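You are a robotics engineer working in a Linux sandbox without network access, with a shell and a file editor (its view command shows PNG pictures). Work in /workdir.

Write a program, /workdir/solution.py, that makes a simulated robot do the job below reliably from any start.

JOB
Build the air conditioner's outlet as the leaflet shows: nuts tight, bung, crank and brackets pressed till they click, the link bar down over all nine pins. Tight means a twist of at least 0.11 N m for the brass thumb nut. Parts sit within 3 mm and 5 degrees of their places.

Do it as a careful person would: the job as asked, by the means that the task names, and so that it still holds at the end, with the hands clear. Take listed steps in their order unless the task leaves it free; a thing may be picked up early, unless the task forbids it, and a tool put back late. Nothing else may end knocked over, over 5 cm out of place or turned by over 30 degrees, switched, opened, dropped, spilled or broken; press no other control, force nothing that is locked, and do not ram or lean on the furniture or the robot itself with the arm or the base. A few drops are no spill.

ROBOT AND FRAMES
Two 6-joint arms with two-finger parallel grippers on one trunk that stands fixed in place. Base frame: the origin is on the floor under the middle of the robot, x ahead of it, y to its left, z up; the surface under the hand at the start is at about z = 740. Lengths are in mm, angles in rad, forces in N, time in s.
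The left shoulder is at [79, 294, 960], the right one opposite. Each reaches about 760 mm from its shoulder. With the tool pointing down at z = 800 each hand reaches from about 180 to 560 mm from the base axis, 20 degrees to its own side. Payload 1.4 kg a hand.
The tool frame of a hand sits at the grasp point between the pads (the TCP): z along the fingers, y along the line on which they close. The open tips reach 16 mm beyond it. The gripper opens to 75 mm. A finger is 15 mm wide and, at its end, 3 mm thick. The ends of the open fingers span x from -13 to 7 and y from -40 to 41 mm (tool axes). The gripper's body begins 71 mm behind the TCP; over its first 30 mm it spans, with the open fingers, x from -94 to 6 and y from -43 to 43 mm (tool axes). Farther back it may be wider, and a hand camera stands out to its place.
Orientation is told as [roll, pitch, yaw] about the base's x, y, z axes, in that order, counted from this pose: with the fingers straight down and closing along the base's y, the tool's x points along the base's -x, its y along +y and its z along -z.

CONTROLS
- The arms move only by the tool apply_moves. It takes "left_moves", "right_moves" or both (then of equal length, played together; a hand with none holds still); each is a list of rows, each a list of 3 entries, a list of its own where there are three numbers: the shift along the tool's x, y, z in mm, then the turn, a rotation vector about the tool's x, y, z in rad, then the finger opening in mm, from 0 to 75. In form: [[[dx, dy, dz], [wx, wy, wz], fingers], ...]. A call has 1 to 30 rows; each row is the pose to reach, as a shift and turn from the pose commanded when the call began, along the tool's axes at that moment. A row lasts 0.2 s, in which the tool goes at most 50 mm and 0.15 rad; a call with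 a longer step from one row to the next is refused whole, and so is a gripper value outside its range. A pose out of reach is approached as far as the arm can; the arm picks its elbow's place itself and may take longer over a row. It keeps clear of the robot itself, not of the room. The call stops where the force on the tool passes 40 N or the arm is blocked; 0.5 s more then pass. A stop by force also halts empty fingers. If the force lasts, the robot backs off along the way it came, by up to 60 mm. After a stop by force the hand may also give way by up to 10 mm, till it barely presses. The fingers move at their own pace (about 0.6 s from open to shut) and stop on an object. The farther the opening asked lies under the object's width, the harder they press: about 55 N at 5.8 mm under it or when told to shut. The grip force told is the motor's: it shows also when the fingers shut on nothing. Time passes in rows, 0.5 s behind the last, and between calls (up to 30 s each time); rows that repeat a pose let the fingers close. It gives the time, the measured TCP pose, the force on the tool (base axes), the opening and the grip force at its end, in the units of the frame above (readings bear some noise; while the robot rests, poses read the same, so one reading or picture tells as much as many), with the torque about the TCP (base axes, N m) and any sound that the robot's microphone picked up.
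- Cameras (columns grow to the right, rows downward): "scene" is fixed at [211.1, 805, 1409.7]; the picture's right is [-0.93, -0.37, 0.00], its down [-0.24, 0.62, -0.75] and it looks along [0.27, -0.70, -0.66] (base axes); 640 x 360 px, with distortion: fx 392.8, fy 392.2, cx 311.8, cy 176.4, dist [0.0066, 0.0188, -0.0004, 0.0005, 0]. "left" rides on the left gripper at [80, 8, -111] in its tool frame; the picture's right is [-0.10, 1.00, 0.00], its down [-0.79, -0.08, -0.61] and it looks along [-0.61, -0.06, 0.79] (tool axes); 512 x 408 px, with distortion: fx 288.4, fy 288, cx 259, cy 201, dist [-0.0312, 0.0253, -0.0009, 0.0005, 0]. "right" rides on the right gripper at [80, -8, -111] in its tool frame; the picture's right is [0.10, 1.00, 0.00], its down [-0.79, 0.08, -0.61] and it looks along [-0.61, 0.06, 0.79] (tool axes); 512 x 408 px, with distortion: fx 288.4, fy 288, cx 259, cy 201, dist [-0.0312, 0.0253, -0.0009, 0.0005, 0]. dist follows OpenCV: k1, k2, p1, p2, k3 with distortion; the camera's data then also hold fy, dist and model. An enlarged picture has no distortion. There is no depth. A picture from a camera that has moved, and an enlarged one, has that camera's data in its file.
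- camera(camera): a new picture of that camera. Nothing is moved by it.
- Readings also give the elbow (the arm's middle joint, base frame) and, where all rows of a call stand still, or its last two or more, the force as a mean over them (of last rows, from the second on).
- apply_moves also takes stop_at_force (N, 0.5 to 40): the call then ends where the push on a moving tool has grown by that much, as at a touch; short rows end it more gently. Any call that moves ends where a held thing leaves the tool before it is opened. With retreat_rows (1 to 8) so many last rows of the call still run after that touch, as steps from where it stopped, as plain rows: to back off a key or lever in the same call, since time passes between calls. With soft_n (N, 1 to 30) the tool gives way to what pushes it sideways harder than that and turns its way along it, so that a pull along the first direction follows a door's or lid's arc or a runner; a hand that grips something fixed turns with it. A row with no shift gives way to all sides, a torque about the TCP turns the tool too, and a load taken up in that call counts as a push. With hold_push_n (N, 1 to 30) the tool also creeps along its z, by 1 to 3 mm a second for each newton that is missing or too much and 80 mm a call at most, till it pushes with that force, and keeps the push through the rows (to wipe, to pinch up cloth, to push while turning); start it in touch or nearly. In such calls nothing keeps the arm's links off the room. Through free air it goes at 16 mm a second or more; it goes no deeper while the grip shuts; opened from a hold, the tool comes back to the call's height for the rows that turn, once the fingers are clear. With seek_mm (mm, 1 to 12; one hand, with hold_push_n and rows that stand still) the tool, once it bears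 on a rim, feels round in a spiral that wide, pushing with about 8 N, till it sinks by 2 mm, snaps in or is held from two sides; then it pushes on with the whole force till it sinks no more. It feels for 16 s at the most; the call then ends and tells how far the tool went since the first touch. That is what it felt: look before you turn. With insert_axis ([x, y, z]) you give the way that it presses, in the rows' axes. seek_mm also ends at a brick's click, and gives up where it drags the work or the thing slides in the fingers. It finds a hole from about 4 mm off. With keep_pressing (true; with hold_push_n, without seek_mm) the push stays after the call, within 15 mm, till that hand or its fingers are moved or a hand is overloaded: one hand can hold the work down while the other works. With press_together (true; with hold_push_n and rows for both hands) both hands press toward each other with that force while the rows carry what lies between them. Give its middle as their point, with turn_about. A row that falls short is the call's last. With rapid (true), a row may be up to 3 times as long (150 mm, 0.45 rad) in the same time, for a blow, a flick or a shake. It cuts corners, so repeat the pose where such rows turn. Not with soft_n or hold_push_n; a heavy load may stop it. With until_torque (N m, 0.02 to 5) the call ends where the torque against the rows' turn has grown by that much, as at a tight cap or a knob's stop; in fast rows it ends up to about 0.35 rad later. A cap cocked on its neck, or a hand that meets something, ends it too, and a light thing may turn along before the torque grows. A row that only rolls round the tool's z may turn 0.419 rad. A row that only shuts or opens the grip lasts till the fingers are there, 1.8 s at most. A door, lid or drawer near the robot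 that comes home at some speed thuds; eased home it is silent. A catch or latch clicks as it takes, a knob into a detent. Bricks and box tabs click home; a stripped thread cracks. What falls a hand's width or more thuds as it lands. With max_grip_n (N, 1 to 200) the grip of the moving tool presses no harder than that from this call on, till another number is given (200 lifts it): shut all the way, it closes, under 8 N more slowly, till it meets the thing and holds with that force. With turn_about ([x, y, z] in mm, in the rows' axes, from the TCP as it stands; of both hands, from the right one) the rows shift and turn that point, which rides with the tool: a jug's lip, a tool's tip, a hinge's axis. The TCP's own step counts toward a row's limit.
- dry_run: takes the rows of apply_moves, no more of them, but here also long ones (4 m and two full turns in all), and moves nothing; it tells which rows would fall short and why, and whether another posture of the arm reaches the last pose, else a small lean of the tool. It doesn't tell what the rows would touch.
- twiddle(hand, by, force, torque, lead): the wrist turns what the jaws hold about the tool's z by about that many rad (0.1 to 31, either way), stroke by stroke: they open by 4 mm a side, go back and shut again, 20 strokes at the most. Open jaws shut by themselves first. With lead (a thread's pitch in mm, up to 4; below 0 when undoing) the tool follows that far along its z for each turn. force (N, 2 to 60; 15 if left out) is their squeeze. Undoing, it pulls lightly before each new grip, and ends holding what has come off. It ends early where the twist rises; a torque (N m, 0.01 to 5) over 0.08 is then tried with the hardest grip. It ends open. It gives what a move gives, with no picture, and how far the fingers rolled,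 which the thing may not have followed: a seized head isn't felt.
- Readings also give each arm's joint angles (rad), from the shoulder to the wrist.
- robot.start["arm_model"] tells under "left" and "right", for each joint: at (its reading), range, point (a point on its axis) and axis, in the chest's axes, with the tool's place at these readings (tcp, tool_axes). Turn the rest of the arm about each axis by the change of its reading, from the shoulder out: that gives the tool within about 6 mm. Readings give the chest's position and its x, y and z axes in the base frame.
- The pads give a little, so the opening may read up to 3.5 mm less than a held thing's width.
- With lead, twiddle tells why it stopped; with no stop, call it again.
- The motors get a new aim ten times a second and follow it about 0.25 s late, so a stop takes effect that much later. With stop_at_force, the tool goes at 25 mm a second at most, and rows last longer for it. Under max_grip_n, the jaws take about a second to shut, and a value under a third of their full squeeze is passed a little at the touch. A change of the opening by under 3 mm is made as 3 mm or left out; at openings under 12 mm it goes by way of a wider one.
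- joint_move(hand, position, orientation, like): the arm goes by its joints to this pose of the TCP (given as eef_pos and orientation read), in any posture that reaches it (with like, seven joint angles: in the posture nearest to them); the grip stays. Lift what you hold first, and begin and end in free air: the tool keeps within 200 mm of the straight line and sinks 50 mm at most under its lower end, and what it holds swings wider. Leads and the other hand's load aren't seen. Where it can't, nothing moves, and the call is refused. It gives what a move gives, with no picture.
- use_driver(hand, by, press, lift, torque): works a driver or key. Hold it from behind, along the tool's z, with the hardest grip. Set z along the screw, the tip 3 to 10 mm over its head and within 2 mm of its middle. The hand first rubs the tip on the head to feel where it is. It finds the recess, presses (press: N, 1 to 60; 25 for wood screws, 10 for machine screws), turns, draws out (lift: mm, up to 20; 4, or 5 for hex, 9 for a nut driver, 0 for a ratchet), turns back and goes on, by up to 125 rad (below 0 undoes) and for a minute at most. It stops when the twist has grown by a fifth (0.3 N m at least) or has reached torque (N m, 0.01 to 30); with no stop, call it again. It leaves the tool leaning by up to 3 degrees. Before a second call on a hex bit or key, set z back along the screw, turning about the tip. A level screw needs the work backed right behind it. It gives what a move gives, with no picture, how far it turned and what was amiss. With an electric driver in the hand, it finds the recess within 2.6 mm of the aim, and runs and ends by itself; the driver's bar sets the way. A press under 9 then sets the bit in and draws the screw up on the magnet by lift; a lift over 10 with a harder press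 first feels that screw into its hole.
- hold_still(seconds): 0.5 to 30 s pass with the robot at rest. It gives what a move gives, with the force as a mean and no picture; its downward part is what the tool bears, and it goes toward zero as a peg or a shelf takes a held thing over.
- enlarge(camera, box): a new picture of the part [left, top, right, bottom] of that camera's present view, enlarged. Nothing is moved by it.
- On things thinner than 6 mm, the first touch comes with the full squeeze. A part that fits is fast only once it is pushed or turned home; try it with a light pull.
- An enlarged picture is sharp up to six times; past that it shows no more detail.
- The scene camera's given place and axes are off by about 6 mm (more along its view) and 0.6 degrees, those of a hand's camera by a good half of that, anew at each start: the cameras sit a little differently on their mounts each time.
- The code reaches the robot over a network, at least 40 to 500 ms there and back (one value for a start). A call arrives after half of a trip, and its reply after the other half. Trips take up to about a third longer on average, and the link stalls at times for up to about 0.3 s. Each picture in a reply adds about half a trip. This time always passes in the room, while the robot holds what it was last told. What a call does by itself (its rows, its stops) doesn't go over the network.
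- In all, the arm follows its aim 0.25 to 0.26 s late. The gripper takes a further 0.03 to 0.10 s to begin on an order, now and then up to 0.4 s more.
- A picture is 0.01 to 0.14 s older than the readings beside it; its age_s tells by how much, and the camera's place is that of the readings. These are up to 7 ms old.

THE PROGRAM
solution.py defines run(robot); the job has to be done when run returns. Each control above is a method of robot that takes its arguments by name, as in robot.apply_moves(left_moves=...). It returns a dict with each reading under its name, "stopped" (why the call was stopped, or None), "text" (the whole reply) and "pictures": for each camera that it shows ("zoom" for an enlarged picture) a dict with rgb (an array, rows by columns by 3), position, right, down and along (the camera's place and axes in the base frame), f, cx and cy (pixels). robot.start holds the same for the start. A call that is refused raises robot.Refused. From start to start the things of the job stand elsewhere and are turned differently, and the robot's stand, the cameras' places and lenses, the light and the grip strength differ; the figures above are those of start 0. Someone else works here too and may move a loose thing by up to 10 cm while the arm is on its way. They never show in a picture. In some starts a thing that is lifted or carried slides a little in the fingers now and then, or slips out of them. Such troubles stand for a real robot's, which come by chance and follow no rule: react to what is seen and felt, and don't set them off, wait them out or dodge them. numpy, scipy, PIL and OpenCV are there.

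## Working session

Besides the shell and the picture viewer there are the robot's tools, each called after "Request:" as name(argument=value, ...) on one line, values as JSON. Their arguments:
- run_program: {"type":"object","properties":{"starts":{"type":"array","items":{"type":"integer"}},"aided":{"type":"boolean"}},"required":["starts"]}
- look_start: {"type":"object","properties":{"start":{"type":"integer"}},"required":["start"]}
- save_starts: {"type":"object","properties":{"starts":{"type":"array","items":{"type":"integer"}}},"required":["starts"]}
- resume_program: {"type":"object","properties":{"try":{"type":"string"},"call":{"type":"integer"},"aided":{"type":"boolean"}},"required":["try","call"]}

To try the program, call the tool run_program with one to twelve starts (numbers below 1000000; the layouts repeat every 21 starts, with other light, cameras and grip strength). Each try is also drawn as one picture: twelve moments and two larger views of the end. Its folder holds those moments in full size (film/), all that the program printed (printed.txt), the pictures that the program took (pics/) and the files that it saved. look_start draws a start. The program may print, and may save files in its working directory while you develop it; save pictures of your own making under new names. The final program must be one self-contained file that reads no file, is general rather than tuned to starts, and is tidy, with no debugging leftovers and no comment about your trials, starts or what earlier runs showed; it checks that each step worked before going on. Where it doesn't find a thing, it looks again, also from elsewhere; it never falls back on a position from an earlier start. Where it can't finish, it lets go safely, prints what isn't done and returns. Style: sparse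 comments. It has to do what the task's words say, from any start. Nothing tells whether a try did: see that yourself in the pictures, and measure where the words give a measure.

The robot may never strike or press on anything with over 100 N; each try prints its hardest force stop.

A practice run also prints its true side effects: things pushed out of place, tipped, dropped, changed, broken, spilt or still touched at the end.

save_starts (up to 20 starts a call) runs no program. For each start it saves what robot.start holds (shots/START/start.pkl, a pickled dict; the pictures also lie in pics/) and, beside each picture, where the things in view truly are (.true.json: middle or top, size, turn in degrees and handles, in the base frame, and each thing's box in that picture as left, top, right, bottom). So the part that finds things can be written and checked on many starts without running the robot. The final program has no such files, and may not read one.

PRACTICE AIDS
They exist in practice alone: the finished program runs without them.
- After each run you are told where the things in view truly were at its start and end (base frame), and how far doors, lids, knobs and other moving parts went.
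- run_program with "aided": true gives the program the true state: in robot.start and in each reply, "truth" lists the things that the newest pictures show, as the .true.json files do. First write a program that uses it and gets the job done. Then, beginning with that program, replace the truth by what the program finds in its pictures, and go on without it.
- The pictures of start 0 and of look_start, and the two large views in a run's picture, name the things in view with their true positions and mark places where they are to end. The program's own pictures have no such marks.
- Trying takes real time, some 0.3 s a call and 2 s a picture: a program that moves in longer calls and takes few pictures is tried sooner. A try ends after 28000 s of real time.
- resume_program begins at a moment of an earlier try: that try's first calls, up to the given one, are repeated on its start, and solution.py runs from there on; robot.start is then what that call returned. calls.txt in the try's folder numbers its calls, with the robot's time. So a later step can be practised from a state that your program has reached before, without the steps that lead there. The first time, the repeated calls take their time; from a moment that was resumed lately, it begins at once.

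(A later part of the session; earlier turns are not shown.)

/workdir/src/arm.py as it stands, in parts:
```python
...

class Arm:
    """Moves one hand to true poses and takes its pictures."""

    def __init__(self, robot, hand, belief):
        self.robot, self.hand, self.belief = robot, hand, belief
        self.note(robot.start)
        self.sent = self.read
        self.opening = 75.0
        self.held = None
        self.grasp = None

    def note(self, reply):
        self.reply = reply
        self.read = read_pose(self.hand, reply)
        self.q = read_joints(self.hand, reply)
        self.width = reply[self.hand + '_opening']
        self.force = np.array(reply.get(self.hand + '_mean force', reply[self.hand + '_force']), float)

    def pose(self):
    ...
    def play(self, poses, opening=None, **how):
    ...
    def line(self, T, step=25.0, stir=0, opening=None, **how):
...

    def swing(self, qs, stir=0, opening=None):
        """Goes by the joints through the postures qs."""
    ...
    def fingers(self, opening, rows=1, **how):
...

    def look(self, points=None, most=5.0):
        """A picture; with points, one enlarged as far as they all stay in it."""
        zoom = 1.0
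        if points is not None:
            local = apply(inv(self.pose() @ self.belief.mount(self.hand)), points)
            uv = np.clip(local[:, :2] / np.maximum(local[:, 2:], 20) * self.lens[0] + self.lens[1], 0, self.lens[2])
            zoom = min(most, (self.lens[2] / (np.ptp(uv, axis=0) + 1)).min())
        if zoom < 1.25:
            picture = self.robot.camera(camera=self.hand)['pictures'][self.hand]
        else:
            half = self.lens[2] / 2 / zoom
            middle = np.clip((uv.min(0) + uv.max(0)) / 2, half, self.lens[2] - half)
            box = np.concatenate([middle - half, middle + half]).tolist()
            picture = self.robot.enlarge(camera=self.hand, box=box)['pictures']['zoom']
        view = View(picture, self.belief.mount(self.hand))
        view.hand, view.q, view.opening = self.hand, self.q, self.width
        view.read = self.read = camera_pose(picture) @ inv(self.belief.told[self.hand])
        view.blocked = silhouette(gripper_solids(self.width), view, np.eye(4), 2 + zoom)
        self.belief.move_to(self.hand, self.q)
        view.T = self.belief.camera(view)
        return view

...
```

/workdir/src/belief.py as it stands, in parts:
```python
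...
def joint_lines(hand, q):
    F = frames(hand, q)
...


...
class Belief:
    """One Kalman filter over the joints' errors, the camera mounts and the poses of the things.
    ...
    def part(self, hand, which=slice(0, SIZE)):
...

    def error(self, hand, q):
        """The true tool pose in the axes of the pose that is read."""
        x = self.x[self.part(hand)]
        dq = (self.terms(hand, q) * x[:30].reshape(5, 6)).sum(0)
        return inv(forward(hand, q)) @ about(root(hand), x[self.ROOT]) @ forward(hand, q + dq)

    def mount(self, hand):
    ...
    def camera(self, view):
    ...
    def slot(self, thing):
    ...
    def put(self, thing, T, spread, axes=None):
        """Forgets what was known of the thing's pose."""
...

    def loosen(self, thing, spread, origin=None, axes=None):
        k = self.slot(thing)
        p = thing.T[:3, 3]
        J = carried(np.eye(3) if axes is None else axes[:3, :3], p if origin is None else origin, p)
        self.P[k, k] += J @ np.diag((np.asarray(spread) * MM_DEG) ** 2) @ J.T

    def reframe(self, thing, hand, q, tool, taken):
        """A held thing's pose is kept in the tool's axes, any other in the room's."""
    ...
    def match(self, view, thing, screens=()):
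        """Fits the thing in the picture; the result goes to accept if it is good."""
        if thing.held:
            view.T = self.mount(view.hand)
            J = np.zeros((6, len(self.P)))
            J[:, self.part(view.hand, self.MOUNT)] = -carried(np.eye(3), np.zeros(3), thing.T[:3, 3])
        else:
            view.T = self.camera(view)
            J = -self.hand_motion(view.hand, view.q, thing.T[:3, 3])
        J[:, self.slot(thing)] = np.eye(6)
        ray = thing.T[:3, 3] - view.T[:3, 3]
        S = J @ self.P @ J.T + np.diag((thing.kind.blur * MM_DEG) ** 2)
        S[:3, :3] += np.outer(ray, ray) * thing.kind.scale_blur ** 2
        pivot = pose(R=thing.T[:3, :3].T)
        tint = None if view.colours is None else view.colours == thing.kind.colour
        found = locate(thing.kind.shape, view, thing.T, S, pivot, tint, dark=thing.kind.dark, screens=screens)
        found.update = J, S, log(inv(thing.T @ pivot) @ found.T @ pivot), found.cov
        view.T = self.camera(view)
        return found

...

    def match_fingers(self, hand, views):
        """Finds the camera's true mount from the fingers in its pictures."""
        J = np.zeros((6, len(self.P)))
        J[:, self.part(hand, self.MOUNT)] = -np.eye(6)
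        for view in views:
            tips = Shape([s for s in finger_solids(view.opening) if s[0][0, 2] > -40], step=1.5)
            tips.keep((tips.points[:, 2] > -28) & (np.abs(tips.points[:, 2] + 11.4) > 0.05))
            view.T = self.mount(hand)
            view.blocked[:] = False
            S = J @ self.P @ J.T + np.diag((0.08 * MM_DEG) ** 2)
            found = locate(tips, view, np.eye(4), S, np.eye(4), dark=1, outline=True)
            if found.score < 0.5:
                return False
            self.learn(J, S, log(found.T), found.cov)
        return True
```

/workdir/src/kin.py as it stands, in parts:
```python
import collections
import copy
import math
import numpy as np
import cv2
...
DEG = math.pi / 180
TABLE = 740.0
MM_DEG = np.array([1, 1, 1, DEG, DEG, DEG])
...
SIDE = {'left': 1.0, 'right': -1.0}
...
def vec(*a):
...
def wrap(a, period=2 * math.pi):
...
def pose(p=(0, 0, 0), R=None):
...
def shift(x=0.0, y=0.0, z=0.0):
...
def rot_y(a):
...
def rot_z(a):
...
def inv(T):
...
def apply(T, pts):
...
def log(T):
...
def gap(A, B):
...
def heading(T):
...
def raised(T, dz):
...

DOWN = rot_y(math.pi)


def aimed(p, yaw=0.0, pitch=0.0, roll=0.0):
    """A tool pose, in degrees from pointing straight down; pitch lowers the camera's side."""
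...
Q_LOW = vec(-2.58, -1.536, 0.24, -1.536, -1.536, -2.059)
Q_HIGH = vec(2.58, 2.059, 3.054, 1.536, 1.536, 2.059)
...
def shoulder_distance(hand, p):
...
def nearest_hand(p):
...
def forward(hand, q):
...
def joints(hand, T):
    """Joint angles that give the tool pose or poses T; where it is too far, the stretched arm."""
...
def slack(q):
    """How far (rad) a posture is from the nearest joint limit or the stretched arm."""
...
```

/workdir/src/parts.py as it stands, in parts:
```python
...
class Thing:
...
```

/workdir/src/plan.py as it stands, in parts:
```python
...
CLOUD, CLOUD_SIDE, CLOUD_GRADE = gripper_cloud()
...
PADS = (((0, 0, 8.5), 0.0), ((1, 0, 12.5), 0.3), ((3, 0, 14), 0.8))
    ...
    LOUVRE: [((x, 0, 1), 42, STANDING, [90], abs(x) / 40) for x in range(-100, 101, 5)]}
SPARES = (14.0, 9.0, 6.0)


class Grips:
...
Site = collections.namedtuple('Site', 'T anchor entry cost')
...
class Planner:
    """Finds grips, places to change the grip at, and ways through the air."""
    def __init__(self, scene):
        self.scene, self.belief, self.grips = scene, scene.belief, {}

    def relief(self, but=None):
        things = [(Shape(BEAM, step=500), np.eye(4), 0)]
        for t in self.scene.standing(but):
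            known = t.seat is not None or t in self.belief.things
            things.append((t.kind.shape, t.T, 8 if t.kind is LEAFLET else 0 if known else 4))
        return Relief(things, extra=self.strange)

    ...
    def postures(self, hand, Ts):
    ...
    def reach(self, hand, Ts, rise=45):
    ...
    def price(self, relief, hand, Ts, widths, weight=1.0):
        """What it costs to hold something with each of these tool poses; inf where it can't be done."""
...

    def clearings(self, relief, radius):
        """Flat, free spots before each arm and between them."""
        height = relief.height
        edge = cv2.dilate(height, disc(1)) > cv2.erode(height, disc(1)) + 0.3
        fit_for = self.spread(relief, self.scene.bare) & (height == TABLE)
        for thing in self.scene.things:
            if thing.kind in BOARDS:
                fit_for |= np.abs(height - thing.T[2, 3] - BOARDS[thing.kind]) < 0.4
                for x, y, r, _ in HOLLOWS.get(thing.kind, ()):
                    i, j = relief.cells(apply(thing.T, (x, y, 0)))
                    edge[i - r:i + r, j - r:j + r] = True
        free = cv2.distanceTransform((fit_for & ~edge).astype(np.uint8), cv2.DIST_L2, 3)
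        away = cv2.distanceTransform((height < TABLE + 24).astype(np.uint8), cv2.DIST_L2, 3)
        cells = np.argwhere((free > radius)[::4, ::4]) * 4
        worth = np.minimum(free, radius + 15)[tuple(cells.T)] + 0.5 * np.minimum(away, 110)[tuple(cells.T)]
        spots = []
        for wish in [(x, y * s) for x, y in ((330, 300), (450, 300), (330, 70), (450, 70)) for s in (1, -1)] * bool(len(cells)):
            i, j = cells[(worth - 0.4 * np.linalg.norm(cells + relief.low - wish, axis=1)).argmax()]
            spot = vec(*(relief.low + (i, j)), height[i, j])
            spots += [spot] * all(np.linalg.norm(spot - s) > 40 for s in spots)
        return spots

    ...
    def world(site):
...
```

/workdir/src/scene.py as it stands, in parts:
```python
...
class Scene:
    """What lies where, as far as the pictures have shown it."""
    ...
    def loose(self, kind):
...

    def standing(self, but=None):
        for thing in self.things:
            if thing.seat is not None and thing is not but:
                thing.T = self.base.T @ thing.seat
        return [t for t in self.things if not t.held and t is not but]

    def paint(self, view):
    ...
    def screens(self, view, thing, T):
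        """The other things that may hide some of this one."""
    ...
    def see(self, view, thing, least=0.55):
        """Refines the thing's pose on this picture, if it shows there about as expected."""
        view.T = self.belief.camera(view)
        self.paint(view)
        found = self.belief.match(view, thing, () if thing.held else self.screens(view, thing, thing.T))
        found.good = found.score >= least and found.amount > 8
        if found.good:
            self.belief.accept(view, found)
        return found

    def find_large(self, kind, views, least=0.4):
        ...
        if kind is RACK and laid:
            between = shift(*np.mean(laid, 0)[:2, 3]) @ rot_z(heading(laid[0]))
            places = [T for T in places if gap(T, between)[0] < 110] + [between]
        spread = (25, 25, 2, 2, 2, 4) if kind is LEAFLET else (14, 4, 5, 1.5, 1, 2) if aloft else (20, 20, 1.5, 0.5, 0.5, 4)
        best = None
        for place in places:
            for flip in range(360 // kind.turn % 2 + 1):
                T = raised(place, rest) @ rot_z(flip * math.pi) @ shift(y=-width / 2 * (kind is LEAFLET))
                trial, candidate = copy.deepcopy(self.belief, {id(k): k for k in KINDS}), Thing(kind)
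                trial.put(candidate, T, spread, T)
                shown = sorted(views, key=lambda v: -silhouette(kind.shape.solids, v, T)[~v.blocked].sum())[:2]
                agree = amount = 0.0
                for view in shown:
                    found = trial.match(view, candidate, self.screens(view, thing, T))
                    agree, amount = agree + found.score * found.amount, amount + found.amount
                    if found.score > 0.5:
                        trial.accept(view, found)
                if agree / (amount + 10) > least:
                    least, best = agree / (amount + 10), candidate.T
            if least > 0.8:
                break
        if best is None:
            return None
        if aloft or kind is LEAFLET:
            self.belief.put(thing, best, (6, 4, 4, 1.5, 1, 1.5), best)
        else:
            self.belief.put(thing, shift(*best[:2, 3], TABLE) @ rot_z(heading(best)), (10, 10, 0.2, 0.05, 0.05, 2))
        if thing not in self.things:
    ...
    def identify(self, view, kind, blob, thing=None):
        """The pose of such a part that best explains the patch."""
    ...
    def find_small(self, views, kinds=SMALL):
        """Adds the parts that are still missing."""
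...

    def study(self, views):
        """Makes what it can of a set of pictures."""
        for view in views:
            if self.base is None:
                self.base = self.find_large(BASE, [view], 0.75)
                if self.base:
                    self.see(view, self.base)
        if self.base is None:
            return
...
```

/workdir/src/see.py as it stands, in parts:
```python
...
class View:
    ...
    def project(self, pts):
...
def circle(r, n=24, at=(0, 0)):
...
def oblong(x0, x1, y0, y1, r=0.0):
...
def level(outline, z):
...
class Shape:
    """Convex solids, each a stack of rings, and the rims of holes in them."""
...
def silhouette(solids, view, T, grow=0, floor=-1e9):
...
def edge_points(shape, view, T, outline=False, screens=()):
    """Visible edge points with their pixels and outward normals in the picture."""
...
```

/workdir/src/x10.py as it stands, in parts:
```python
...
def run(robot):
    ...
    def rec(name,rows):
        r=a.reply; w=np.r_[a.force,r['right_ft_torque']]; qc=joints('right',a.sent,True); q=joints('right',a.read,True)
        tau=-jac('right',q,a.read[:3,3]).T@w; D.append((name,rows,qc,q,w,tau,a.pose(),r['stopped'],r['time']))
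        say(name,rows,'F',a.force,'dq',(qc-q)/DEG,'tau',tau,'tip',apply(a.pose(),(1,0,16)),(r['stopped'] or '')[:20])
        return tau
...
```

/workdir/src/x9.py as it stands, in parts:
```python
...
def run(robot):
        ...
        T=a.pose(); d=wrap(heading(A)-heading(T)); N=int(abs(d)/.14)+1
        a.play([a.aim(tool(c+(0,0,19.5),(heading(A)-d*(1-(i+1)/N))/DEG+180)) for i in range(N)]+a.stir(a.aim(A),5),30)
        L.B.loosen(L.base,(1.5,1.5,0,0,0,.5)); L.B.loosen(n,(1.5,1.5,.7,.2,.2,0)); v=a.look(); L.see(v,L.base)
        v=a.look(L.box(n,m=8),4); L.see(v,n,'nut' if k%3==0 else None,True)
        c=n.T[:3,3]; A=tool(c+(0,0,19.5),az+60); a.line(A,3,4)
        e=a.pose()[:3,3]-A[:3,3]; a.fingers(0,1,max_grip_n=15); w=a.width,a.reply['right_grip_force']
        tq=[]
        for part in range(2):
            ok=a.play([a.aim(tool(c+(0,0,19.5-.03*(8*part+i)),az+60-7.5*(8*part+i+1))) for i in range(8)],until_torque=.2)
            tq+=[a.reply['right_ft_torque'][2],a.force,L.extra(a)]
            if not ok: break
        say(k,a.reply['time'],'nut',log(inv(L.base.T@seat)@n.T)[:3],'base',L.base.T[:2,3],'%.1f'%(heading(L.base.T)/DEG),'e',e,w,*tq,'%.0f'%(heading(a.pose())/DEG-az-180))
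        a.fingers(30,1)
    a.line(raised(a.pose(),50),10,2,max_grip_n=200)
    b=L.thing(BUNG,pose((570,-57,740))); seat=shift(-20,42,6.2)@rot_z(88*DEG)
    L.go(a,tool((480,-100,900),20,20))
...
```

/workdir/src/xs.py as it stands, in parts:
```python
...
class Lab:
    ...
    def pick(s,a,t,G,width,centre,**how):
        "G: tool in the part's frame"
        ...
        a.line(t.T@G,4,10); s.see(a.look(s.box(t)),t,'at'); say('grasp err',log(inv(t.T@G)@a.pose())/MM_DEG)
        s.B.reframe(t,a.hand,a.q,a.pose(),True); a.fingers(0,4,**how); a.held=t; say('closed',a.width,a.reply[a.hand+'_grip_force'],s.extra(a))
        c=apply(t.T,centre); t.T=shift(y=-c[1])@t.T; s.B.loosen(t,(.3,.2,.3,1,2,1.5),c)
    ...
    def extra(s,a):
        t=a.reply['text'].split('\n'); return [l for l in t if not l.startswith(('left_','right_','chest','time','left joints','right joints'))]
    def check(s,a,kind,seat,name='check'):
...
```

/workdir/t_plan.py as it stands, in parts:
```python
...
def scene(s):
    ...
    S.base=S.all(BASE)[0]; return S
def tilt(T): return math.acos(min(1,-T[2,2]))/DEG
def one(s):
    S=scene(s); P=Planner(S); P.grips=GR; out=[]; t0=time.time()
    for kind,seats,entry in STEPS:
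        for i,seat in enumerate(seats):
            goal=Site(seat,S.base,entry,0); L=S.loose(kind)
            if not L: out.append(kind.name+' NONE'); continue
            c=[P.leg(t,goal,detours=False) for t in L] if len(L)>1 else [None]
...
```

```bash
cd /workdir && python - <<'E'
s=open('src/kin.py').read()
s=s.replace("import collections\nimport copy\n","import collections\nimport contextlib\nimport copy\n")
s=s.replace('''DOWN = rot_y(math.pi)

''','''def tilt(T):
    return math.acos(min(abs(T[2, 2]), 1))


DOWN = rot_y(math.pi)

''')
open('src/kin.py','w').write(s)

s=open('src/belief.py').read()
s=s.replace('''    def loosen(self, thing, spread''','''    def forget(self, thing):
        if thing in self.things:
            self.P = np.delete(np.delete(self.P, self.slot(thing), 0), self.slot(thing), 1)
            self.things.remove(thing)

    @contextlib.contextmanager
    def trial(self):
        """What is learnt meanwhile is forgotten afterwards."""
        x, P, things, poses = self.x.copy(), self.P.copy(), list(self.things), [t.T for t in self.things]
        try:
            yield
        finally:
            self.x, self.P, self.things = x, P, things
            for thing, T in zip(things, poses):
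                thing.T = T

    def loosen(self, thing, spread''')
s=s.replace('''        view.T = self.camera(view)
        return found

    def accept''','''        found.surprise = found.update[2] @ np.linalg.solve(S, found.update[2])
        view.T = self.camera(view)
        return found

    def accept''')
s=s.replace('''    def error(self, hand, q):''','''    def flex(self, hand):
        """How far the links bend about each joint, per N m."""
        return np.maximum(self.x[self.part(hand, slice(6, 12))], 0)

    def error(self, hand, q):''')
open('src/belief.py','w').write(s)

s=open('src/scene.py').read()
s=s.replace("found.good = found.score >= least and found.amount > 8","found.shown = found.amount > 8\n        found.good = found.shown and found.score >= least and found.surprise < 60")
s=s.replace('''    def standing(self, but=None):''','''    def forget(self, thing):
        self.belief.forget(thing)
        if thing in self.things:
            self.things.remove(thing)

    def standing(self, but=None):''')
s=s.replace('''                trial, candidate = copy.deepcopy(self.belief, {id(k): k for k in KINDS}), Thing(kind)
                trial.put(candidate, T, spread, T)
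                shown = sorted(views, key=lambda v: -silhouette(kind.shape.solids, v, T)[~v.blocked].sum())[:2]
                agree = amount = 0.0
                for view in shown:
                    found = trial.match(view, candidate, self.screens(view, thing, T))
                    agree, amount = agree + found.score * found.amount, amount + found.amount
                    if found.score > 0.5:
                        trial.accept(view, found)
''','''                shown = sorted(views, key=lambda v: -silhouette(kind.shape.solids, v, T)[~v.blocked].sum())[:2]
                candidate, agree, amount = Thing(kind), 0.0, 0.0
                with self.belief.trial():
                    self.belief.put(candidate, T, spread, T)
                    for view in shown:
                        found = self.belief.match(view, candidate, self.screens(view, thing, T))
                        agree, amount = agree + found.score * found.amount, amount + found.amount
                        if found.score > 0.5:
                            self.belief.accept(view, found)
''')
s=s.replace('''    def study(self, views):''','''    def gone(self, view, thing):
        """Whether the picture shows the thing's place without it."""
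        mask = silhouette(thing.kind.shape.solids, view, thing.T)
        whole, (u, v) = mask.sum(), view.project(thing.middle())
        if not (0 < u < view.w and 0 < v < view.h and whole > 40):
            return False
        mask &= ~view.blocked
        for shape, T in self.screens(view, thing, thing.T):
            if T[2, 3] + shape.corners[:, 2].max() > TABLE + 26:
                mask &= ~silhouette(shape.solids[1:] if shape is BASE.shape else shape.solids, view, T)
        near = silhouette(thing.kind.shape.solids, view, thing.T, view.f[0] / 30 * (thing.kind in SMALL))
        return mask.sum() > 0.7 * whole and (near & (self.paint(view) == thing.kind.colour)).sum() < 0.2 * whole

    def review(self, view):
        """Brings the scene up to date with one wide picture."""
        for board in [t for t in self.things if t.kind in (BASE, VANE_BLOCK, PARTS_BLOCK)]:
            if (silhouette(board.kind.shape.solids[:1], view, board.T) & ~view.blocked).sum() > 6000:
                self.see(view, board, 0.7)
        for thing in [t for kind in SMALL for t in self.loose(kind) if self.gone(view, t)]:
            self.forget(thing)
        self.find_small([view])

    def examine(self, view, thing):
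        """Finds out anew, from a close picture, how a small part lies."""
        kind = thing.kind
        blobs = [b for b in self.blobs(view, kind.colour, thing) if np.linalg.norm((b.p - thing.middle())[:2]) < kind.radius + 25]
        finds = [f for f in (self.identify(view, kind, b, thing) for b in blobs) if f and f.worth > 0.95]
        if not finds:
            return False
        found = max(finds, key=lambda f: f.worth - 0.01 * gap(f.T, thing.T)[0])
        turn = found.T @ inv(found.rest)
        flat = shift(*turn[:2, 3], found.floor) @ rot_z(heading(turn)) @ found.rest
        stands = found.rest[2, 2] > 0.99
        spin = 0.1 if stands and not kind.turn else 4
        ways = [(flat, (4, 4, 0.4, 0.4, 0.4, spin) if stands else (4, 4, 0.7, 1.5, 1.5, spin), 0.07),
                (found.T, (4, 4, 4, 8, 8, spin), 0.0)]
        scores = []
        for T, spread, bonus in ways:
            with self.belief.trial():
                self.belief.put(thing, T, spread)
                scores.append(self.see(view, thing, 0).score + bonus)
        self.belief.put(thing, *ways[np.argmax(scores)][:2])
        thing.worth = found.worth
        return self.see(view, thing).good

    def study(self, views):''')
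open('src/scene.py','w').write(s)

s=open('src/plan.py').read()
s=s.replace('''    def clearings(self, relief, radius):''','''    def way(self, arm, goal, opening):
        """Postures that lead up, across and down to the goal."""
        relief, hand = self.relief(), arm.hand

        def room(Ts):
            over = relief.room(Ts, max(opening, arm.width), 4)
            if arm.held:
                load = apply(arm.held.T, arm.held.kind.shape.points[::5])
                over = np.minimum(over, relief.over(load @ Ts[:, :3, :3].transpose(0, 2, 1) + Ts[:, None, :3, 3], 4))
            return over

        ends = np.array([arm.pose(), goal])
        up, down = ([np.clip(joints(hand, arm.aim(raised(T, rise))), Q_LOW + 0.02, Q_HIGH - 0.02)
                     for rise in np.linspace(0, need, math.ceil(need / 25) + 1)]
                    for T, need in zip(ends, np.clip(-room(ends), 0, 150)))
        for hop in (0, 0.1, 0.2, 0.35, 0.5):
            lean = vec(0, -hop, 0, 0, 0, 0)
            across = np.linspace(up[-1], down[-1], 24) + lean
            if room(np.array([forward(hand, q) @ self.belief.error(hand, q) for q in across])).min() > -8:
                break
        return up[1:] + list(across[[0, -1]]) * bool(hop) + down[::-1]

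    def vantages(self, hand, p):
        """Tool poses from which the camera has a close, free view of p, the best first."""
        relief, eye = self.relief(), self.belief.mount(hand)[:3, 3]
        rows = [(aimed(p, yaw, pitch) @ pose(-vec(*spot)), cost + abs(pitch - 15) / 40)
                for spot, cost in (((15, 0, 70), 0), ((20, 0, 130), 0.7), ((60, 0, 200), 1.8))
                for yaw in range(-180, 180, 20) for pitch in range(-20, 61, 10)]
        Ts, cost = map(np.array, zip(*rows))
        q = self.postures(hand, Ts)
        cost += 0.25 * np.abs(q[:, 5]) + 8 * np.maximum(0.2 - slack(q), 0)
        ok = slack(q) > 0.08
        ok[ok] = relief.room(Ts[ok], 75, 3) > 0
        rays = p + ((Ts[:, :3, :3] @ eye + Ts[:, :3, 3]) - p)[:, None] * np.linspace(0.2, 1, 25)[:, None]
        cost += 2 * (relief.over(rays, 3) < -22)
        return Ts[ok][np.argsort(cost[ok])]

    def touch(self, thing, point, opening):
        """The hand and the most upright tool pose that put the fingertips on the point."""
        relief = self.relief(thing)
        yaws = range(-180, 180, 15) if not opening else [heading(thing.T) / DEG + a for a in (0, 180)]
        Ts = np.array([aimed(point, yaw, pitch) @ shift(-1 - pitch / 12, 0, -16) for yaw in yaws for pitch in range(-30, 51, 5)])
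        cost = [self.price(relief, hand, Ts, np.full(len(Ts), opening)) for hand in SIDE]
        h, i = np.unravel_index(np.argmin(cost), np.shape(cost))
        return (list(SIDE)[h], Ts[i]) if cost[h][i] < np.inf else (None, None)

    def stroke(self, nut, centre):
        """The hand, pitch, pad point and the two yaws of the longest clockwise stroke about centre."""
        relief, yaws, best = self.relief(nut), np.arange(-360, 360, 5), (0, None)
        for hand in [h for h in SIDE if shoulder_distance(h, centre) < 760]:
            for pitch in range(0, 51, 5):
                for pad, extra in PADS:
                    Ts = np.array([aimed(centre, yaw, pitch) @ pose(-vec(*pad)) for yaw in yaws[:72]])
                    ok = self.reach(hand, Ts, 25) > 0.07
                    ok[ok] = relief.room(Ts[ok], NUT_OPENING) > 0
                    edges = np.flatnonzero(np.diff(np.concatenate([[0], ok, ok, [0]]))).reshape(-1, 2)
                    for first, end in edges:
                        worth = min(yaws[end - 1] - yaws[first], 180) - 1.5 * pitch - 30 * extra + 200
                        if worth > best[0] and end - first > 5:
                            middle, half = (yaws[end - 1] + yaws[first]) / 2, min(yaws[end - 1] - yaws[first], 180) / 2
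                            best = worth, (hand, pitch, vec(*pad), middle + half, middle - half)
        return best[1]

    def clearings(self, relief, radius):''')
s=s.replace("SPARES = (14.0, 9.0, 6.0)\n","SPARES = (14.0, 9.0, 6.0)\nNUT_OPENING = 29.0\n")
s=s.replace("things = [(Shape(BEAM, step=500), np.eye(4), 0)]","things = [(self.beam, np.eye(4), 0)]")
s=s.replace("self.scene, self.belief, self.grips = scene, scene.belief, {}","self.scene, self.belief, self.grips = scene, scene.belief, {}\n        self.beam = Shape(BEAM, step=500)")
open('src/plan.py','w').write(s)

s=open('src/arm.py').read()
s=s.replace('''        self.held = None
        self.grasp = None
''','''        self.held = None
''')
s=s.replace('''class Arm:
    """Moves''','''STIFFNESS = vec(300, 420, 380, 14, 13, 10.2)


class Arm:
    """Moves''')
s=s.replace('''        self.force = np.array(reply.get(self.hand + '_mean force', reply[self.hand + '_force']), float)
''','''        self.force = vec(*reply[self.hand + '_force'])
''')
s=s.replace('''    def look(self, points=None''','''    def leverage(self, q, point):
        """The joints' torques for a push of one newton straight down at the point."""
        _, points, axes = joint_lines(self.hand, q)
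        return -np.cross(axes, point - points)[:, 2] / 1000

    def press(self, point, most, deepest):
        """Pushes straight down at the point, ever harder, till a click. The joints and links give way
        aslant, so each joint is led on by as much as it will yield."""
        rest, flex = self.sent, self.belief.flex(self.hand)
        torque = self.leverage(joints(self.hand, rest), point)
        local = apply(inv(self.pose()), point)
        drive = sunk = 0.0
        push, clicked = max(self.force[2], 0), False

        def lean(wanted):
            nonlocal drive, sunk, push
            drive += 0.6 * (wanted - push)
            q = joints(self.hand, raised(rest, -sunk)) + torque * (drive / STIFFNESS + wanted * flex)
            ok = self.play([forward(self.hand, q)])
            push = max(self.force[2], 0)
            true = forward(self.hand, joints(self.hand, self.read) - torque * push * flex)
            sunk = min(apply(rest, local)[2] - apply(true, local)[2], deepest)
            return ok

        for _ in range(30):
            ok = lean(min(push + 6, most + 1))
            clicked = 'click' in self.reply['text']
            if clicked or not ok or push > most:
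                break
        for _ in range(6):
            if push > 5:
                lean(max(push - 14, 0))
        return clicked

    def look(self, points=None''')
s=s.replace("view.hand, view.q, view.opening = self.hand, self.q, self.width","view.hand, view.q, view.opening, view.load = self.hand, self.q, self.width, self.held")
open('src/arm.py','w').write(s)
E
cat > src/job.py <<'E'


# ---------------------------------------------------------------- the job

PARKED = ((220, 500, 990), 30)
FINGER_VIEWS = (((420, 100, 900), -10, 10), ((400, 200, 900), -30, 10), ((440, 40, 900), -20, 20))
SURVEY = (((400, 150, 980), -10, 10), ((480, 40, 1000), -50, 20, 20), ((450, 250, 1000), -60, 10, 10),
          ((400, 170, 990), -80, -10, 10), ((310, 240, 990), -40), ((215, 200, 980), -90),
          ((420, 440, 1010), -80, -20, 10), ((460, 390, 990), 110, -10, -10), ((370, 320, 980), 120, 0, -10),
          ((215, 330, 980), 90))
CLICKING = (BUNG, CRANK, BRACKET)


class Trouble(Exception):
    """Something didn't go as it was meant to."""


def mirrored(hand, p, yaw, pitch=0, roll=0):
    s = SIDE[hand]
    return aimed((p[0], p[1] * s, p[2]), yaw * s, pitch, roll * s)


def surroundings(kind, T, margin):
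    box = np.stack(np.meshgrid(*zip(kind.low - margin, kind.high + margin)), -1).reshape(-1, 3)
    return apply(T, box)


def misfit(kind, T, goal):
    """How far the part's foot lies beside its goal at worst, and how high its lowest and highest corners lie over it."""
    foot = level(oblong(kind.low[0], kind.high[0], kind.low[1], kind.high[1]) * (1 if kind in (BAR, LOUVRE) else 0.7), 0)
    d = apply(T, foot) - apply(goal, foot)
    return np.hypot(d[:, 0], d[:, 1]).max(), d[:, 2].min(), d[:, 2].max()


class Job:
    def __init__(self, robot):
        self.belief = Belief(robot.start)
        self.scene = Scene(self.belief)
        self.planner = Planner(self.scene)
        self.arms = {hand: Arm(robot, hand, self.belief) for hand in SIDE}
        self.busy = sorted(SIDE, key=lambda hand: abs(self.arms[hand].read[1, 3]))

    # ------------------------------------------------------------ getting about

    def use(self, hand):
        """That arm, with the other one out of its way."""
        for other in [h for h in self.busy if h != hand]:
            self.travel(self.arms[other], mirrored(other, *PARKED), 75)
            self.busy.remove(other)
        self.busy = [hand] * (hand is not None)
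        return self.arms.get(hand)

    def travel(self, arm, T, opening=None, stir=2):
        for _ in range(3):
            way = self.planner.way(arm, T, opening or 0)
            if arm.swing(way[:-1]) and arm.swing(way[-1:], stir, opening):
                return
            if arm.held:
                self.check_load(arm)
        raise Trouble('the arm was stopped on its way')

    def go(self, arm, T, step, stir, **how):
        if not arm.line(T, step, stir, **how):
            if arm.held:
                self.check_load(arm)
            raise Trouble('the arm was stopped')

    # ------------------------------------------------------------ looking

    def calibrate(self, arm):
        for view in FINGER_VIEWS:
            self.travel(arm, mirrored(arm.hand, *view), 75, 4)
            views = [arm.look()] + [arm.look(apply(arm.pose(), [(0, y, 4)]), 4) for y in (-38, 38)]
            if self.belief.match_fingers(arm.hand, views):
                return
        raise Trouble('the fingers do not show in their camera')

    def survey(self, first=False):
        views = []
        for hand in sorted(SIDE, key=lambda h: h not in self.busy):
            arm = self.use(hand)
            if first:
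                self.calibrate(arm)
            for view in SURVEY:
                self.travel(arm, mirrored(hand, *view), 75)
                views.append(arm.look())
        self.scene.study(views)
        if self.scene.base is None:
            raise Trouble('the base was not found')

    def peer(self, hand, p, which=0):
        """Brings a camera close to p and takes a wide picture."""
        for hand in sorted(SIDE, key=lambda h: h != hand):
            Ts = self.planner.vantages(hand, p)
            if len(Ts):
                arm = self.use(hand)
                self.travel(arm, Ts[min(which * 7, len(Ts) - 1)], 75)
                view = arm.look()
                self.scene.review(view)
                return arm, view
        raise Trouble('no camera gets near enough')

    def inspect(self, thing, hand):
        """Makes sure where and how a loose part lies."""
        for which in range(2):
            arm, view = self.peer(hand, thing.middle(), which)
            if thing not in self.scene.things:
                break
            if thing.kind in SMALL:
                if self.scene.examine(arm.look(thing.middle() + (thing.kind.radius + 18) * AXES, 4), thing):
                    return
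            else:
                self.belief.loosen(thing, (4, 4, 1, 0.5, 0.3, 1))
                if self.scene.see(view, thing, 0.7).good:
                    return
        self.scene.mistaken.append((thing.kind, thing.middle()))
        self.scene.forget(thing)
        raise Trouble('the %s is not where it seemed to be' % thing.kind.name)

    def search(self, kind, near):
        """Looks for a missing part, first around the given places."""
        for p in near:
            if not self.scene.loose(kind):
                _, view = self.peer(nearest_hand(p), p, 3)
                if kind not in SMALL:
                    self.scene.find_large(kind, [view], 0.7)
        if not self.scene.loose(kind):
            self.survey()

    def check_load(self, arm, view=None):
        """Sees how the part sits in the fingers now."""
        thing = arm.held
        view = view or arm.look(surroundings(thing.kind, arm.pose() @ thing.T, 8))
        for spread in ((0.15, 0.05, 0.15, 0.1, 0.4, 0.1), (3, 0.3, 3, 1, 8, 1)):
            self.belief.loosen(thing, spread, np.zeros(3))
            found = self.scene.see(view, thing, 0.6)
            if found.good:
                return
        if abs(arm.width - arm.grip_width) > 0.8 or found.score < 0.35:
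            raise Trouble('the %s has left the fingers' % thing.kind.name)

    # ------------------------------------------------------------ picking and placing

    def pick(self, arm, thing, leg):
        kind, relief = thing.kind, self.planner.relief(thing)
        grip = thing.T @ leg.G
        spare = next((s for s in SPARES if relief.room(grip[None], leg.width + s)[0] > 0), SPARES[-1])
        clear = apply(thing.T, kind.shape.corners)[:, 2].max() - apply(grip, CLOUD)[:, 2].min() + 5
        self.travel(arm, raised(grip, clear + 25), min(leg.width + 40, 75), 3)
        for rise, stir in ((clear, 8), (0, 8)):
            found = self.scene.see(arm.look(surroundings(kind, thing.T, 15), 4), thing)
            if found.shown and not found.good:
                raise Trouble('the %s does not lie as it did' % kind.name)
            self.go(arm, raised(thing.T @ leg.G, rise), 5 + 7 * bool(rise), stir, opening=leg.width + spare)
        self.scene.see(arm.look(surroundings(kind, thing.T, 8)), thing)
        if gap(arm.pose(), thing.T @ leg.G)[0] > 0.8:
            self.go(arm, thing.T @ leg.G, 2, 8)
        self.belief.reframe(thing, arm.hand, arm.q, arm.pose(), True)
        arm.held, thing.seat = thing, None
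        arm.fingers(0, max_grip_n=200)
        arm.grip_width = arm.width
        centre = apply(thing.T, leg.centre)
        thing.T = shift(y=-centre[1]) @ thing.T
        self.belief.loosen(thing, (0.4, 0.2, 0.4, 1, 2, 1.5), centre)
        if not -3.6 < arm.width - leg.width < 1.5:
            raise Trouble('the fingers did not close on the %s' % kind.name)
        start = arm.pose()
        self.go(arm, raised(start, 14), 3.5, 0)
        self.go(arm, raised(start, 40), 13, 2)
        self.check_load(arm)

    def release(self, arm, opening):
        thing = arm.held
        self.belief.reframe(thing, arm.hand, arm.q, arm.pose(), False)
        self.belief.loosen(thing, (1, 1, 2, 2, 2, 2 * bool(thing.kind.turn)))
        arm.held = None
        arm.fingers(opening, 2)

    def watch(self, arm, anchor, goal):
        """One picture of the held part together with where it is to go."""
        thing = arm.held
        view = arm.look(np.vstack([surroundings(thing.kind, T, 14) for T in (arm.pose() @ thing.T, goal)]), 3.5)
        if anchor:
            self.scene.see(view, anchor, 0.6)
        self.check_load(arm, view)

    def place(self, arm, thing, leg):
        kind, site = thing.kind, leg.site

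        def goal(rise=0.0):
            return raised(self.planner.world(site) @ leg.onto, rise)

        def aim(rise, nudge=(0, 0)):
            return shift(*nudge) @ goal(rise) @ inv(thing.T)

        def gauge():
            with self.belief.trial():
                self.belief.loosen(site.anchor, (2, 2, 3, 1, 1, 1), goal()[:3, 3])
                self.watch(arm, site.anchor, goal())
                return misfit(kind, arm.pose() @ thing.T, goal())

        self.travel(arm, aim(site.entry + 25), None, 3)
        view = arm.look()
        if site.anchor:
            self.belief.loosen(site.anchor, (1.5, 1.5, 0, 0, 0, 0.5))
            if not self.scene.see(view, site.anchor, 0.6).good:
                raise Trouble('the %s does not lie as it did' % site.anchor.kind.name)
        self.watch(arm, site.anchor, goal())
        if not site.entry:
            self.go(arm, aim(4), 8, 6)
            arm.line(aim(-0.7), 1.5, 2)
            return
        for nudge in ((0, 0), (0, 0), (0.7, 0), (-0.7, 0), (0, 0.7), (0, -0.7)):
            for _ in range(4):
                self.go(arm, aim(site.entry + 2.5, nudge), 6, 10)
                self.watch(arm, site.anchor, goal())
                if misfit(kind, arm.pose() @ thing.T, shift(*nudge) @ goal())[0] < 0.45:
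                    break
            arm.line(aim(site.entry - 4, nudge), 1.5, 2)
            if gauge()[2] < site.entry - 2.2:
                arm.line(aim(SHORT.get(kind, 0), nudge), 2, 2)
                return
            arm.line(aim(site.entry + 5), 3, 1)
            self.belief.loosen(site.anchor, (1.5, 1.5, 0, 0, 0, 0.5))
            self.scene.see(arm.look(), site.anchor, 0.6)
        raise Trouble('the %s does not go in' % kind.name)

    def carry(self, thing, leg):
        """One pick and place; says whether a click was heard."""
        arm, clicked = self.use(leg.hand), False
        try:
            self.pick(arm, thing, leg)
            self.place(arm, thing, leg)
            if thing.kind in CLICKING and leg.site.anchor is self.scene.base:
                clicked = arm.press((arm.pose() @ thing.T)[:3, 3], 35, 8)
        finally:
            if arm.held:
                relief, T = self.planner.relief(thing), arm.pose()
                spare = next((s for s in SPARES if relief.room(T[None], leg.width + s)[0] > 0), SPARES[-1])
                self.release(arm, leg.width + spare)
                arm.line(raised(T, 35), 7, 2)
        return clicked

    def measure(self, arm, thing, goal):
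        """Where the part sits on the base, or None if it doesn't show there."""
        base = self.scene.base
        self.belief.loosen(base, (2, 2, 0, 0, 0, 0.7))
        self.scene.see(arm.look(), base, 0.6)
        view = arm.look(surroundings(thing.kind, thing.T, 16), 4)
        self.scene.see(view, base, 0.6)
        self.belief.put(thing, base.T @ goal, (1.5, 1.5, 3, 1.5, 1.5, 0.1 if not thing.kind.turn else 4))
        return inv(base.T) @ thing.T if self.scene.see(view, thing).good else None

    # ------------------------------------------------------------ nuts

    def tighten(self, nut, seat):
        base = self.scene.base
        plan = self.planner.stroke(nut, apply(base.T @ seat, (0, 0, 9.8)))
        if plan is None:
            raise Trouble('there is no room to turn the nut')
        hand, pitch, pad, first, last = plan
        arm = self.use(hand)
        home = apply(base.T @ seat, (0, 0, 0))[:2]
        height = nut.seat[2, 3] - seat[2, 3]

        def grip(yaw, at, lower=0.0):
            return aimed((*at, TABLE + seat[2, 3] + height + 9.8 - lower), yaw, pitch) @ pose(-pad)

        def sweep(a, b, step):
            return np.linspace(a, b, math.ceil(abs(a - b) / step) + 1)[1:]

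        def stud():
            return apply(base.T @ seat, (0, 0, 0))[:2]

        def sight():
            nonlocal height
            nut.seat = raised(seat, height)
            sits = self.measure(arm, nut, nut.seat)
            self.belief.forget(nut)
            if sits is not None:
                height = sits[2, 3] - seat[2, 3]

        self.travel(arm, raised(grip(first, home), 25), NUT_OPENING, 3)
        sight()
        turned = 0.0
        while turned < 3600:
            self.go(arm, grip(first, stud()), 5, 6)
            sight()
            self.go(arm, grip(first, stud()), 3, 4)
            arm.fingers(0, max_grip_n=20)
            at = stud()
            free = arm.play([arm.aim(grip(yaw, at, (first - yaw) / 360)) for yaw in sweep(first, last, 7)], until_torque=0.09)
            now = first - wrap(first - heading(arm.pose() @ DOWN) / DEG - 90, 360) - 90
            turned += first - now
            if not free and height < 1.3:
                arm.fingers(0, max_grip_n=200)
                rows = [joints(hand, arm.aim(grip(yaw, at))) for yaw in sweep(now, max(now - 60, last), 2.5)]
                point = vec(*at, TABLE + seat[2, 3])
                rows = [forward(hand, q + 12 * min(i / 3, 1) * arm.leverage(q, point) * self.belief.flex(hand)) for i, q in enumerate(rows)]
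                if rows and not arm.play(rows, until_torque=0.2):
                    arm.fingers(NUT_OPENING, 2, max_grip_n=200)
                    arm.line(raised(arm.pose(), 30), 8, 2)
                    sight()
                    nut.seat = raised(seat, height)
                    return
                now = max(now - 60, last)
            height -= (first - now) / 360
            arm.fingers(NUT_OPENING)
            arm.play([arm.aim(grip(yaw, stud())) for yaw in sweep(now, first, 8)])
        raise Trouble('the nut does not come tight')

    # ------------------------------------------------------------ steps

    def choose(self, kind, goal):
        """The loose part that is easiest to bring there, and a hand to look at it."""
        options = []
        for thing in self.scene.loose(kind):
            leg = self.planner.leg(thing, goal, detours=False)
            far = gap(thing.T, self.planner.world(goal))[0]
            options.append(((leg.cost if leg else 50) + far / 500, thing, leg.hand if leg else nearest_hand(thing.middle())))
        return min(options, key=lambda o: o[0])[1:]

    def fit_part(self, kind, seat, entry, spare_seats):
        goal, thing, near = Site(seat, self.scene.base, entry, 0), None, []
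        for _ in range(10):
            try:
                if thing not in self.scene.things:
                    self.search(kind, near)
                    if not self.scene.loose(kind):
                        break
                    thing, hand = self.choose(kind, goal)
                near = [thing.middle()]
                self.inspect(thing, hand)
                leg = self.planner.leg(thing, goal, spare_seats)
                if leg is None:
                    raise Trouble('no grip reaches the %s and its place' % kind.name)
                hand = leg.hand
                clicked = self.carry(thing, leg)
                if leg.site is not goal:
                    continue
                sits = self.measure(self.arms[hand], thing, raised(seat @ leg.onto, SHORT.get(kind, 0)))
                if sits is None:
                    raise Trouble('the %s does not show in its place' % kind.name)
                thing.seat = sits
                self.belief.forget(thing)
                if kind is NUT:
                    self.tighten(thing, seat)
                return True
            except Trouble as trouble:
                print('again:', trouble)
        return False

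    def run(self):
        self.use(None)
        self.survey(True)
        for kind, seats, entry in STEPS:
            for i, seat in enumerate(seats):
                if not self.fit_part(kind, seat, entry, seats[i + 1:]):
                    print('not done:', kind.name)
        self.use(None)


AXES = np.vstack([np.eye(3), -np.eye(3)])
SHORT = {NUT: 5.0, BUNG: 2.5, CRANK: 3.0, BRACKET: 3.0}


def run(robot):
    Job(robot).run()
E
cat > src/dbg.py <<'E'


# ---- debug
import time as _time, traceback as _tb, pickle as _pk
np.set_printoptions(precision=1,suppress=True,linewidth=200)
_OUT=open('out.txt','w'); _N=dict(pic=0,t=0,call=0,job=None); _print=print
def say(*a): _print('%4.0f c%d'%(_N['t'],_N['call']),*a,file=_OUT,flush=True)
def print(*a): say('PRINT',*a); _print(*a)
def _p(T): return '%s y%.0f t%.0f'%(T[:3,3],heading(T)/DEG,tilt(T)/DEG)
def _wrap(cls,name,before=None,after=None):
    f=getattr(cls,name)
    def g(*a,**k):
        if before: before(*a,**k)
        r=f(*a,**k)
        if after: after(r,*a,**k)
        return r
    setattr(cls,name,g)
def _note(r,arm,reply):
    _N['t']=reply['time']; _N['call']+=reply is not arm.robot.start
    ex=[l[:150] for l in reply['text'].split('\n') if not l.startswith(('left_','right_','chest','time','left joints','right joints','stops so far')) and reply is not arm.robot.start]
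    if ex or _N.get('press'): say('    !',arm.hand[0],'F',arm.force,'M',np.array(reply[arm.hand+'_ft_torque']).round(2).tolist(),'z%.1f'%arm.pose()[2,3],'w',arm.width,*ex)
_wrap(Arm,'note',None,_note)
def _look(v,arm,*a,**k): _N['pic']+=1; _N['call']+=1; v.n=_N['pic']; v.items=[]
_wrap(Arm,'look',None,_look)
def _snap(v):
    im=(255*(v.raw[:,:,::-1]/255.)**.75).astype(np.uint8)
    for uv,good in v.items:
        for p in uv[::2]: cv2.circle(im,tuple(np.round(p*8).astype(int)),5,(0,255,0) if good else (0,0,255),-1,cv2.LINE_AA,3)
    cv2.putText(im,str(v.n),(4,400),0,.6,(0,255,255),1); cv2.imwrite('v%03d.jpg'%v.n,im,[cv2.IMWRITE_JPEG_QUALITY,80])
def _see(f,S,v,t,least=.55):
    if _N.get('quiet') or least==0: return
    T=v.T@inv(S.belief.mount(v.hand))@t.T if t.held else t.T
    v.items.append((edge_points(t.kind.shape,v,T,screens=() if t.held else S.screens(v,t,T))[1],f.good)); _snap(v)
    say('    v%d'%v.n,'held' if t.held else 'see',t.kind.name,'%.2f/%d s%.0f'%(f.score,f.amount,f.surprise),f.update[2]/MM_DEG,'' if f.good else 'BAD')
_wrap(Scene,'see',None,_see)
def _study(r,S,V):
    _N['quiet']=0
    for t in S.things: say('  thing',t.kind.name,_p(t.T),'w%.2f'%t.worth)
_wrap(Scene,'study',lambda *a:_N.update(quiet=1),_study)
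_wrap(Scene,'examine',None,lambda r,S,v,t:say('  examine',t.kind.name,r,_p(t.T),'w%.2f'%t.worth))
_wrap(Scene,'forget',lambda S,t:say('  forget',t.kind.name,_p(t.T)))
_wrap(Belief,'match_fingers',None,lambda r,B,h,V:say('fingers',h,r,B.x[B.part(h,B.MOUNT)]/MM_DEG))
_wrap(Job,'fit_part',lambda J,k,seat,*a:say('FIT',k.name,seat[:3,3],'cpu%.0f'%_time.process_time()),lambda r,J,k,*a:say('FITTED',k.name,r,'base',_p(J.scene.base.T)))
_wrap(Job,'carry',lambda J,t,l:say(' carry',t.kind.name,l.hand,'w%.1f cost%.1f'%(l.width,l.cost),'from',_p(t.T@l.G),'to',_p(J.planner.world(l.site)@l.onto@l.G),l.site.anchor.kind.name if l.site.anchor else 'table'),lambda r,*a:say(' clicked',r) if r else 0)
_wrap(Job,'place',lambda J,a,t,l:say(' place w',a.width,a.reply[a.hand+'_grip_force'],'inhand',log(t.T@l.G)/MM_DEG),lambda r,J,a,t,l:say(' placed F',a.force))
_wrap(Job,'measure',None,lambda r,J,a,t,g:say(' measure',t.kind.name,None if r is None else (r[:3,3],log(inv(g)@r)/MM_DEG),'base',J.scene.base.T[:2,3],'%.1f'%(heading(J.scene.base.T)/DEG)))
_wrap(Planner,'stroke',None,lambda r,*a:say(' stroke',r))
_wrap(Arm,'press',lambda *a:_N.update(press=1),lambda *a:_N.update(press=0))
_misfit=misfit
def misfit(k,T,g):
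    r=_misfit(k,T,g); say('   misfit',np.array(r),(T-g)[:2,3],'F',[a.force for a in _N['job'].arms.values() if a.held]); return r
_play=Arm.play
def _pl(a,poses,opening=None,**how):
    r=_play(a,poses,opening,**how)
    if 'until_torque' in how: say('   turn',how,r,len(poses),'F',a.force,'M',a.reply[a.hand+'_ft_torque'],'w',a.width,a.reply[a.hand+'_grip_force'],'yaw%.0f'%(heading(a.pose()@DOWN)/DEG))
    return r
Arm.play=_pl
def run(robot):
    global STEPS
    J=_N['job']=Job(robot)
    only=ONLY(robot.start) if 'ONLY' in globals() else None
    if only: STEPS=[STEPS[i] for i in only]
    try: J.run()
    except Exception: say(_tb.format_exc()); _print(_tb.format_exc()[-300:])
    say('END cpu%.0f'%_time.process_time())
E
python - <<'E'
import pickle
for s in range(20):
    st=pickle.load(open(f'/workdir/shots/{s}/start.pkl','rb')); print(s,st['left_eef_pos'],st['right_eef_pos'])
E
```

```text
0 [347.9, 187.6, 954.8] [346.0, -495.5, 952.5]
1 [243.5, 482.5, 1018.9] [309.5, -127.8, 1011.4]
2 [270.4, 452.7, 993.0] [358.8, -165.0, 954.7]
3 [282.8, 426.8, 979.4] [324.1, -225.7, 954.8]
4 [324.0, 80.7, 956.2] [332.5, -212.7, 955.9]
5 [324.9, 226.0, 955.6] [318.5, -102.9, 956.0]
6 [350.7, 185.1, 955.4] [260.0, -83.4, 1000.5]
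7 [294.9, 410.4, 979.5] [332.9, -259.0, 984.7]
8 [302.4, 255.3, 978.1] [294.0, -405.9, 952.6]
9 [360.9, 287.8, 954.6] [286.3, -422.5, 972.6]
10 [310.4, 123.3, 954.8] [284.1, -175.4, 1004.7]
11 [322.5, 229.4, 992.3] [297.0, -399.7, 980.3]
12 [375.0, 214.3, 956.0] [261.0, -79.6, 986.0]
13 [318.0, 102.7, 955.9] [296.2, -152.0, 1018.5]
14 [325.3, 224.5, 954.3] [270.9, -39.2, 955.0]
15 [304.0, 252.6, 987.2] [323.5, -81.0, 955.2]
16 [297.7, 260.3, 954.5] [295.6, -403.7, 951.6]
17 [222.5, 499.8, 972.7] [326.4, -76.2, 955.0]
18 [260.9, 296.7, 987.6] [313.4, -350.6, 950.4]
19 [347.7, 186.8, 954.8] [344.2, -497.8, 953.9]
```

```bash
cd /workdir && cat > mk.sh <<'E'
#!/bin/bash
# ./mk.sh "{start:[steps]}"  -> debug build
python - "$1" <<'P'
import pickle,sys
only=eval(sys.argv[1] or '{}')
tab=[(pickle.load(open(f'/workdir/shots/{s%21}/start.pkl','rb')),v) for s,v in only.items()]
tab=[(st['left_eef_pos']+st['right_eef_pos'],v) for st,v in tab]
src=''.join(open(f'/workdir/src/{f}.py').read() for f in 'kin see parts belief arm scene plan job dbg'.split())
if tab: src+=f"\ndef ONLY(st):\n    d,v=min(((np.abs(np.array(p)-(list(st['left_eef_pos'])+list(st['right_eef_pos']))).max(),v) for p,v in {tab}),key=lambda x:x[0])\n    return v if d<12 else None\n"
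open('/workdir/solution.py','w').write(src)
P
python -m pyflakes solution.py 2>/dev/null; python -c "import ast;ast.parse(open('/workdir/solution.py').read())"
E
chmod +x mk.sh; ./mk.sh "{18:[0,1,2],1:[1,3],5:[4,5],8:[7,8]}"
```

```text
(no output)
```

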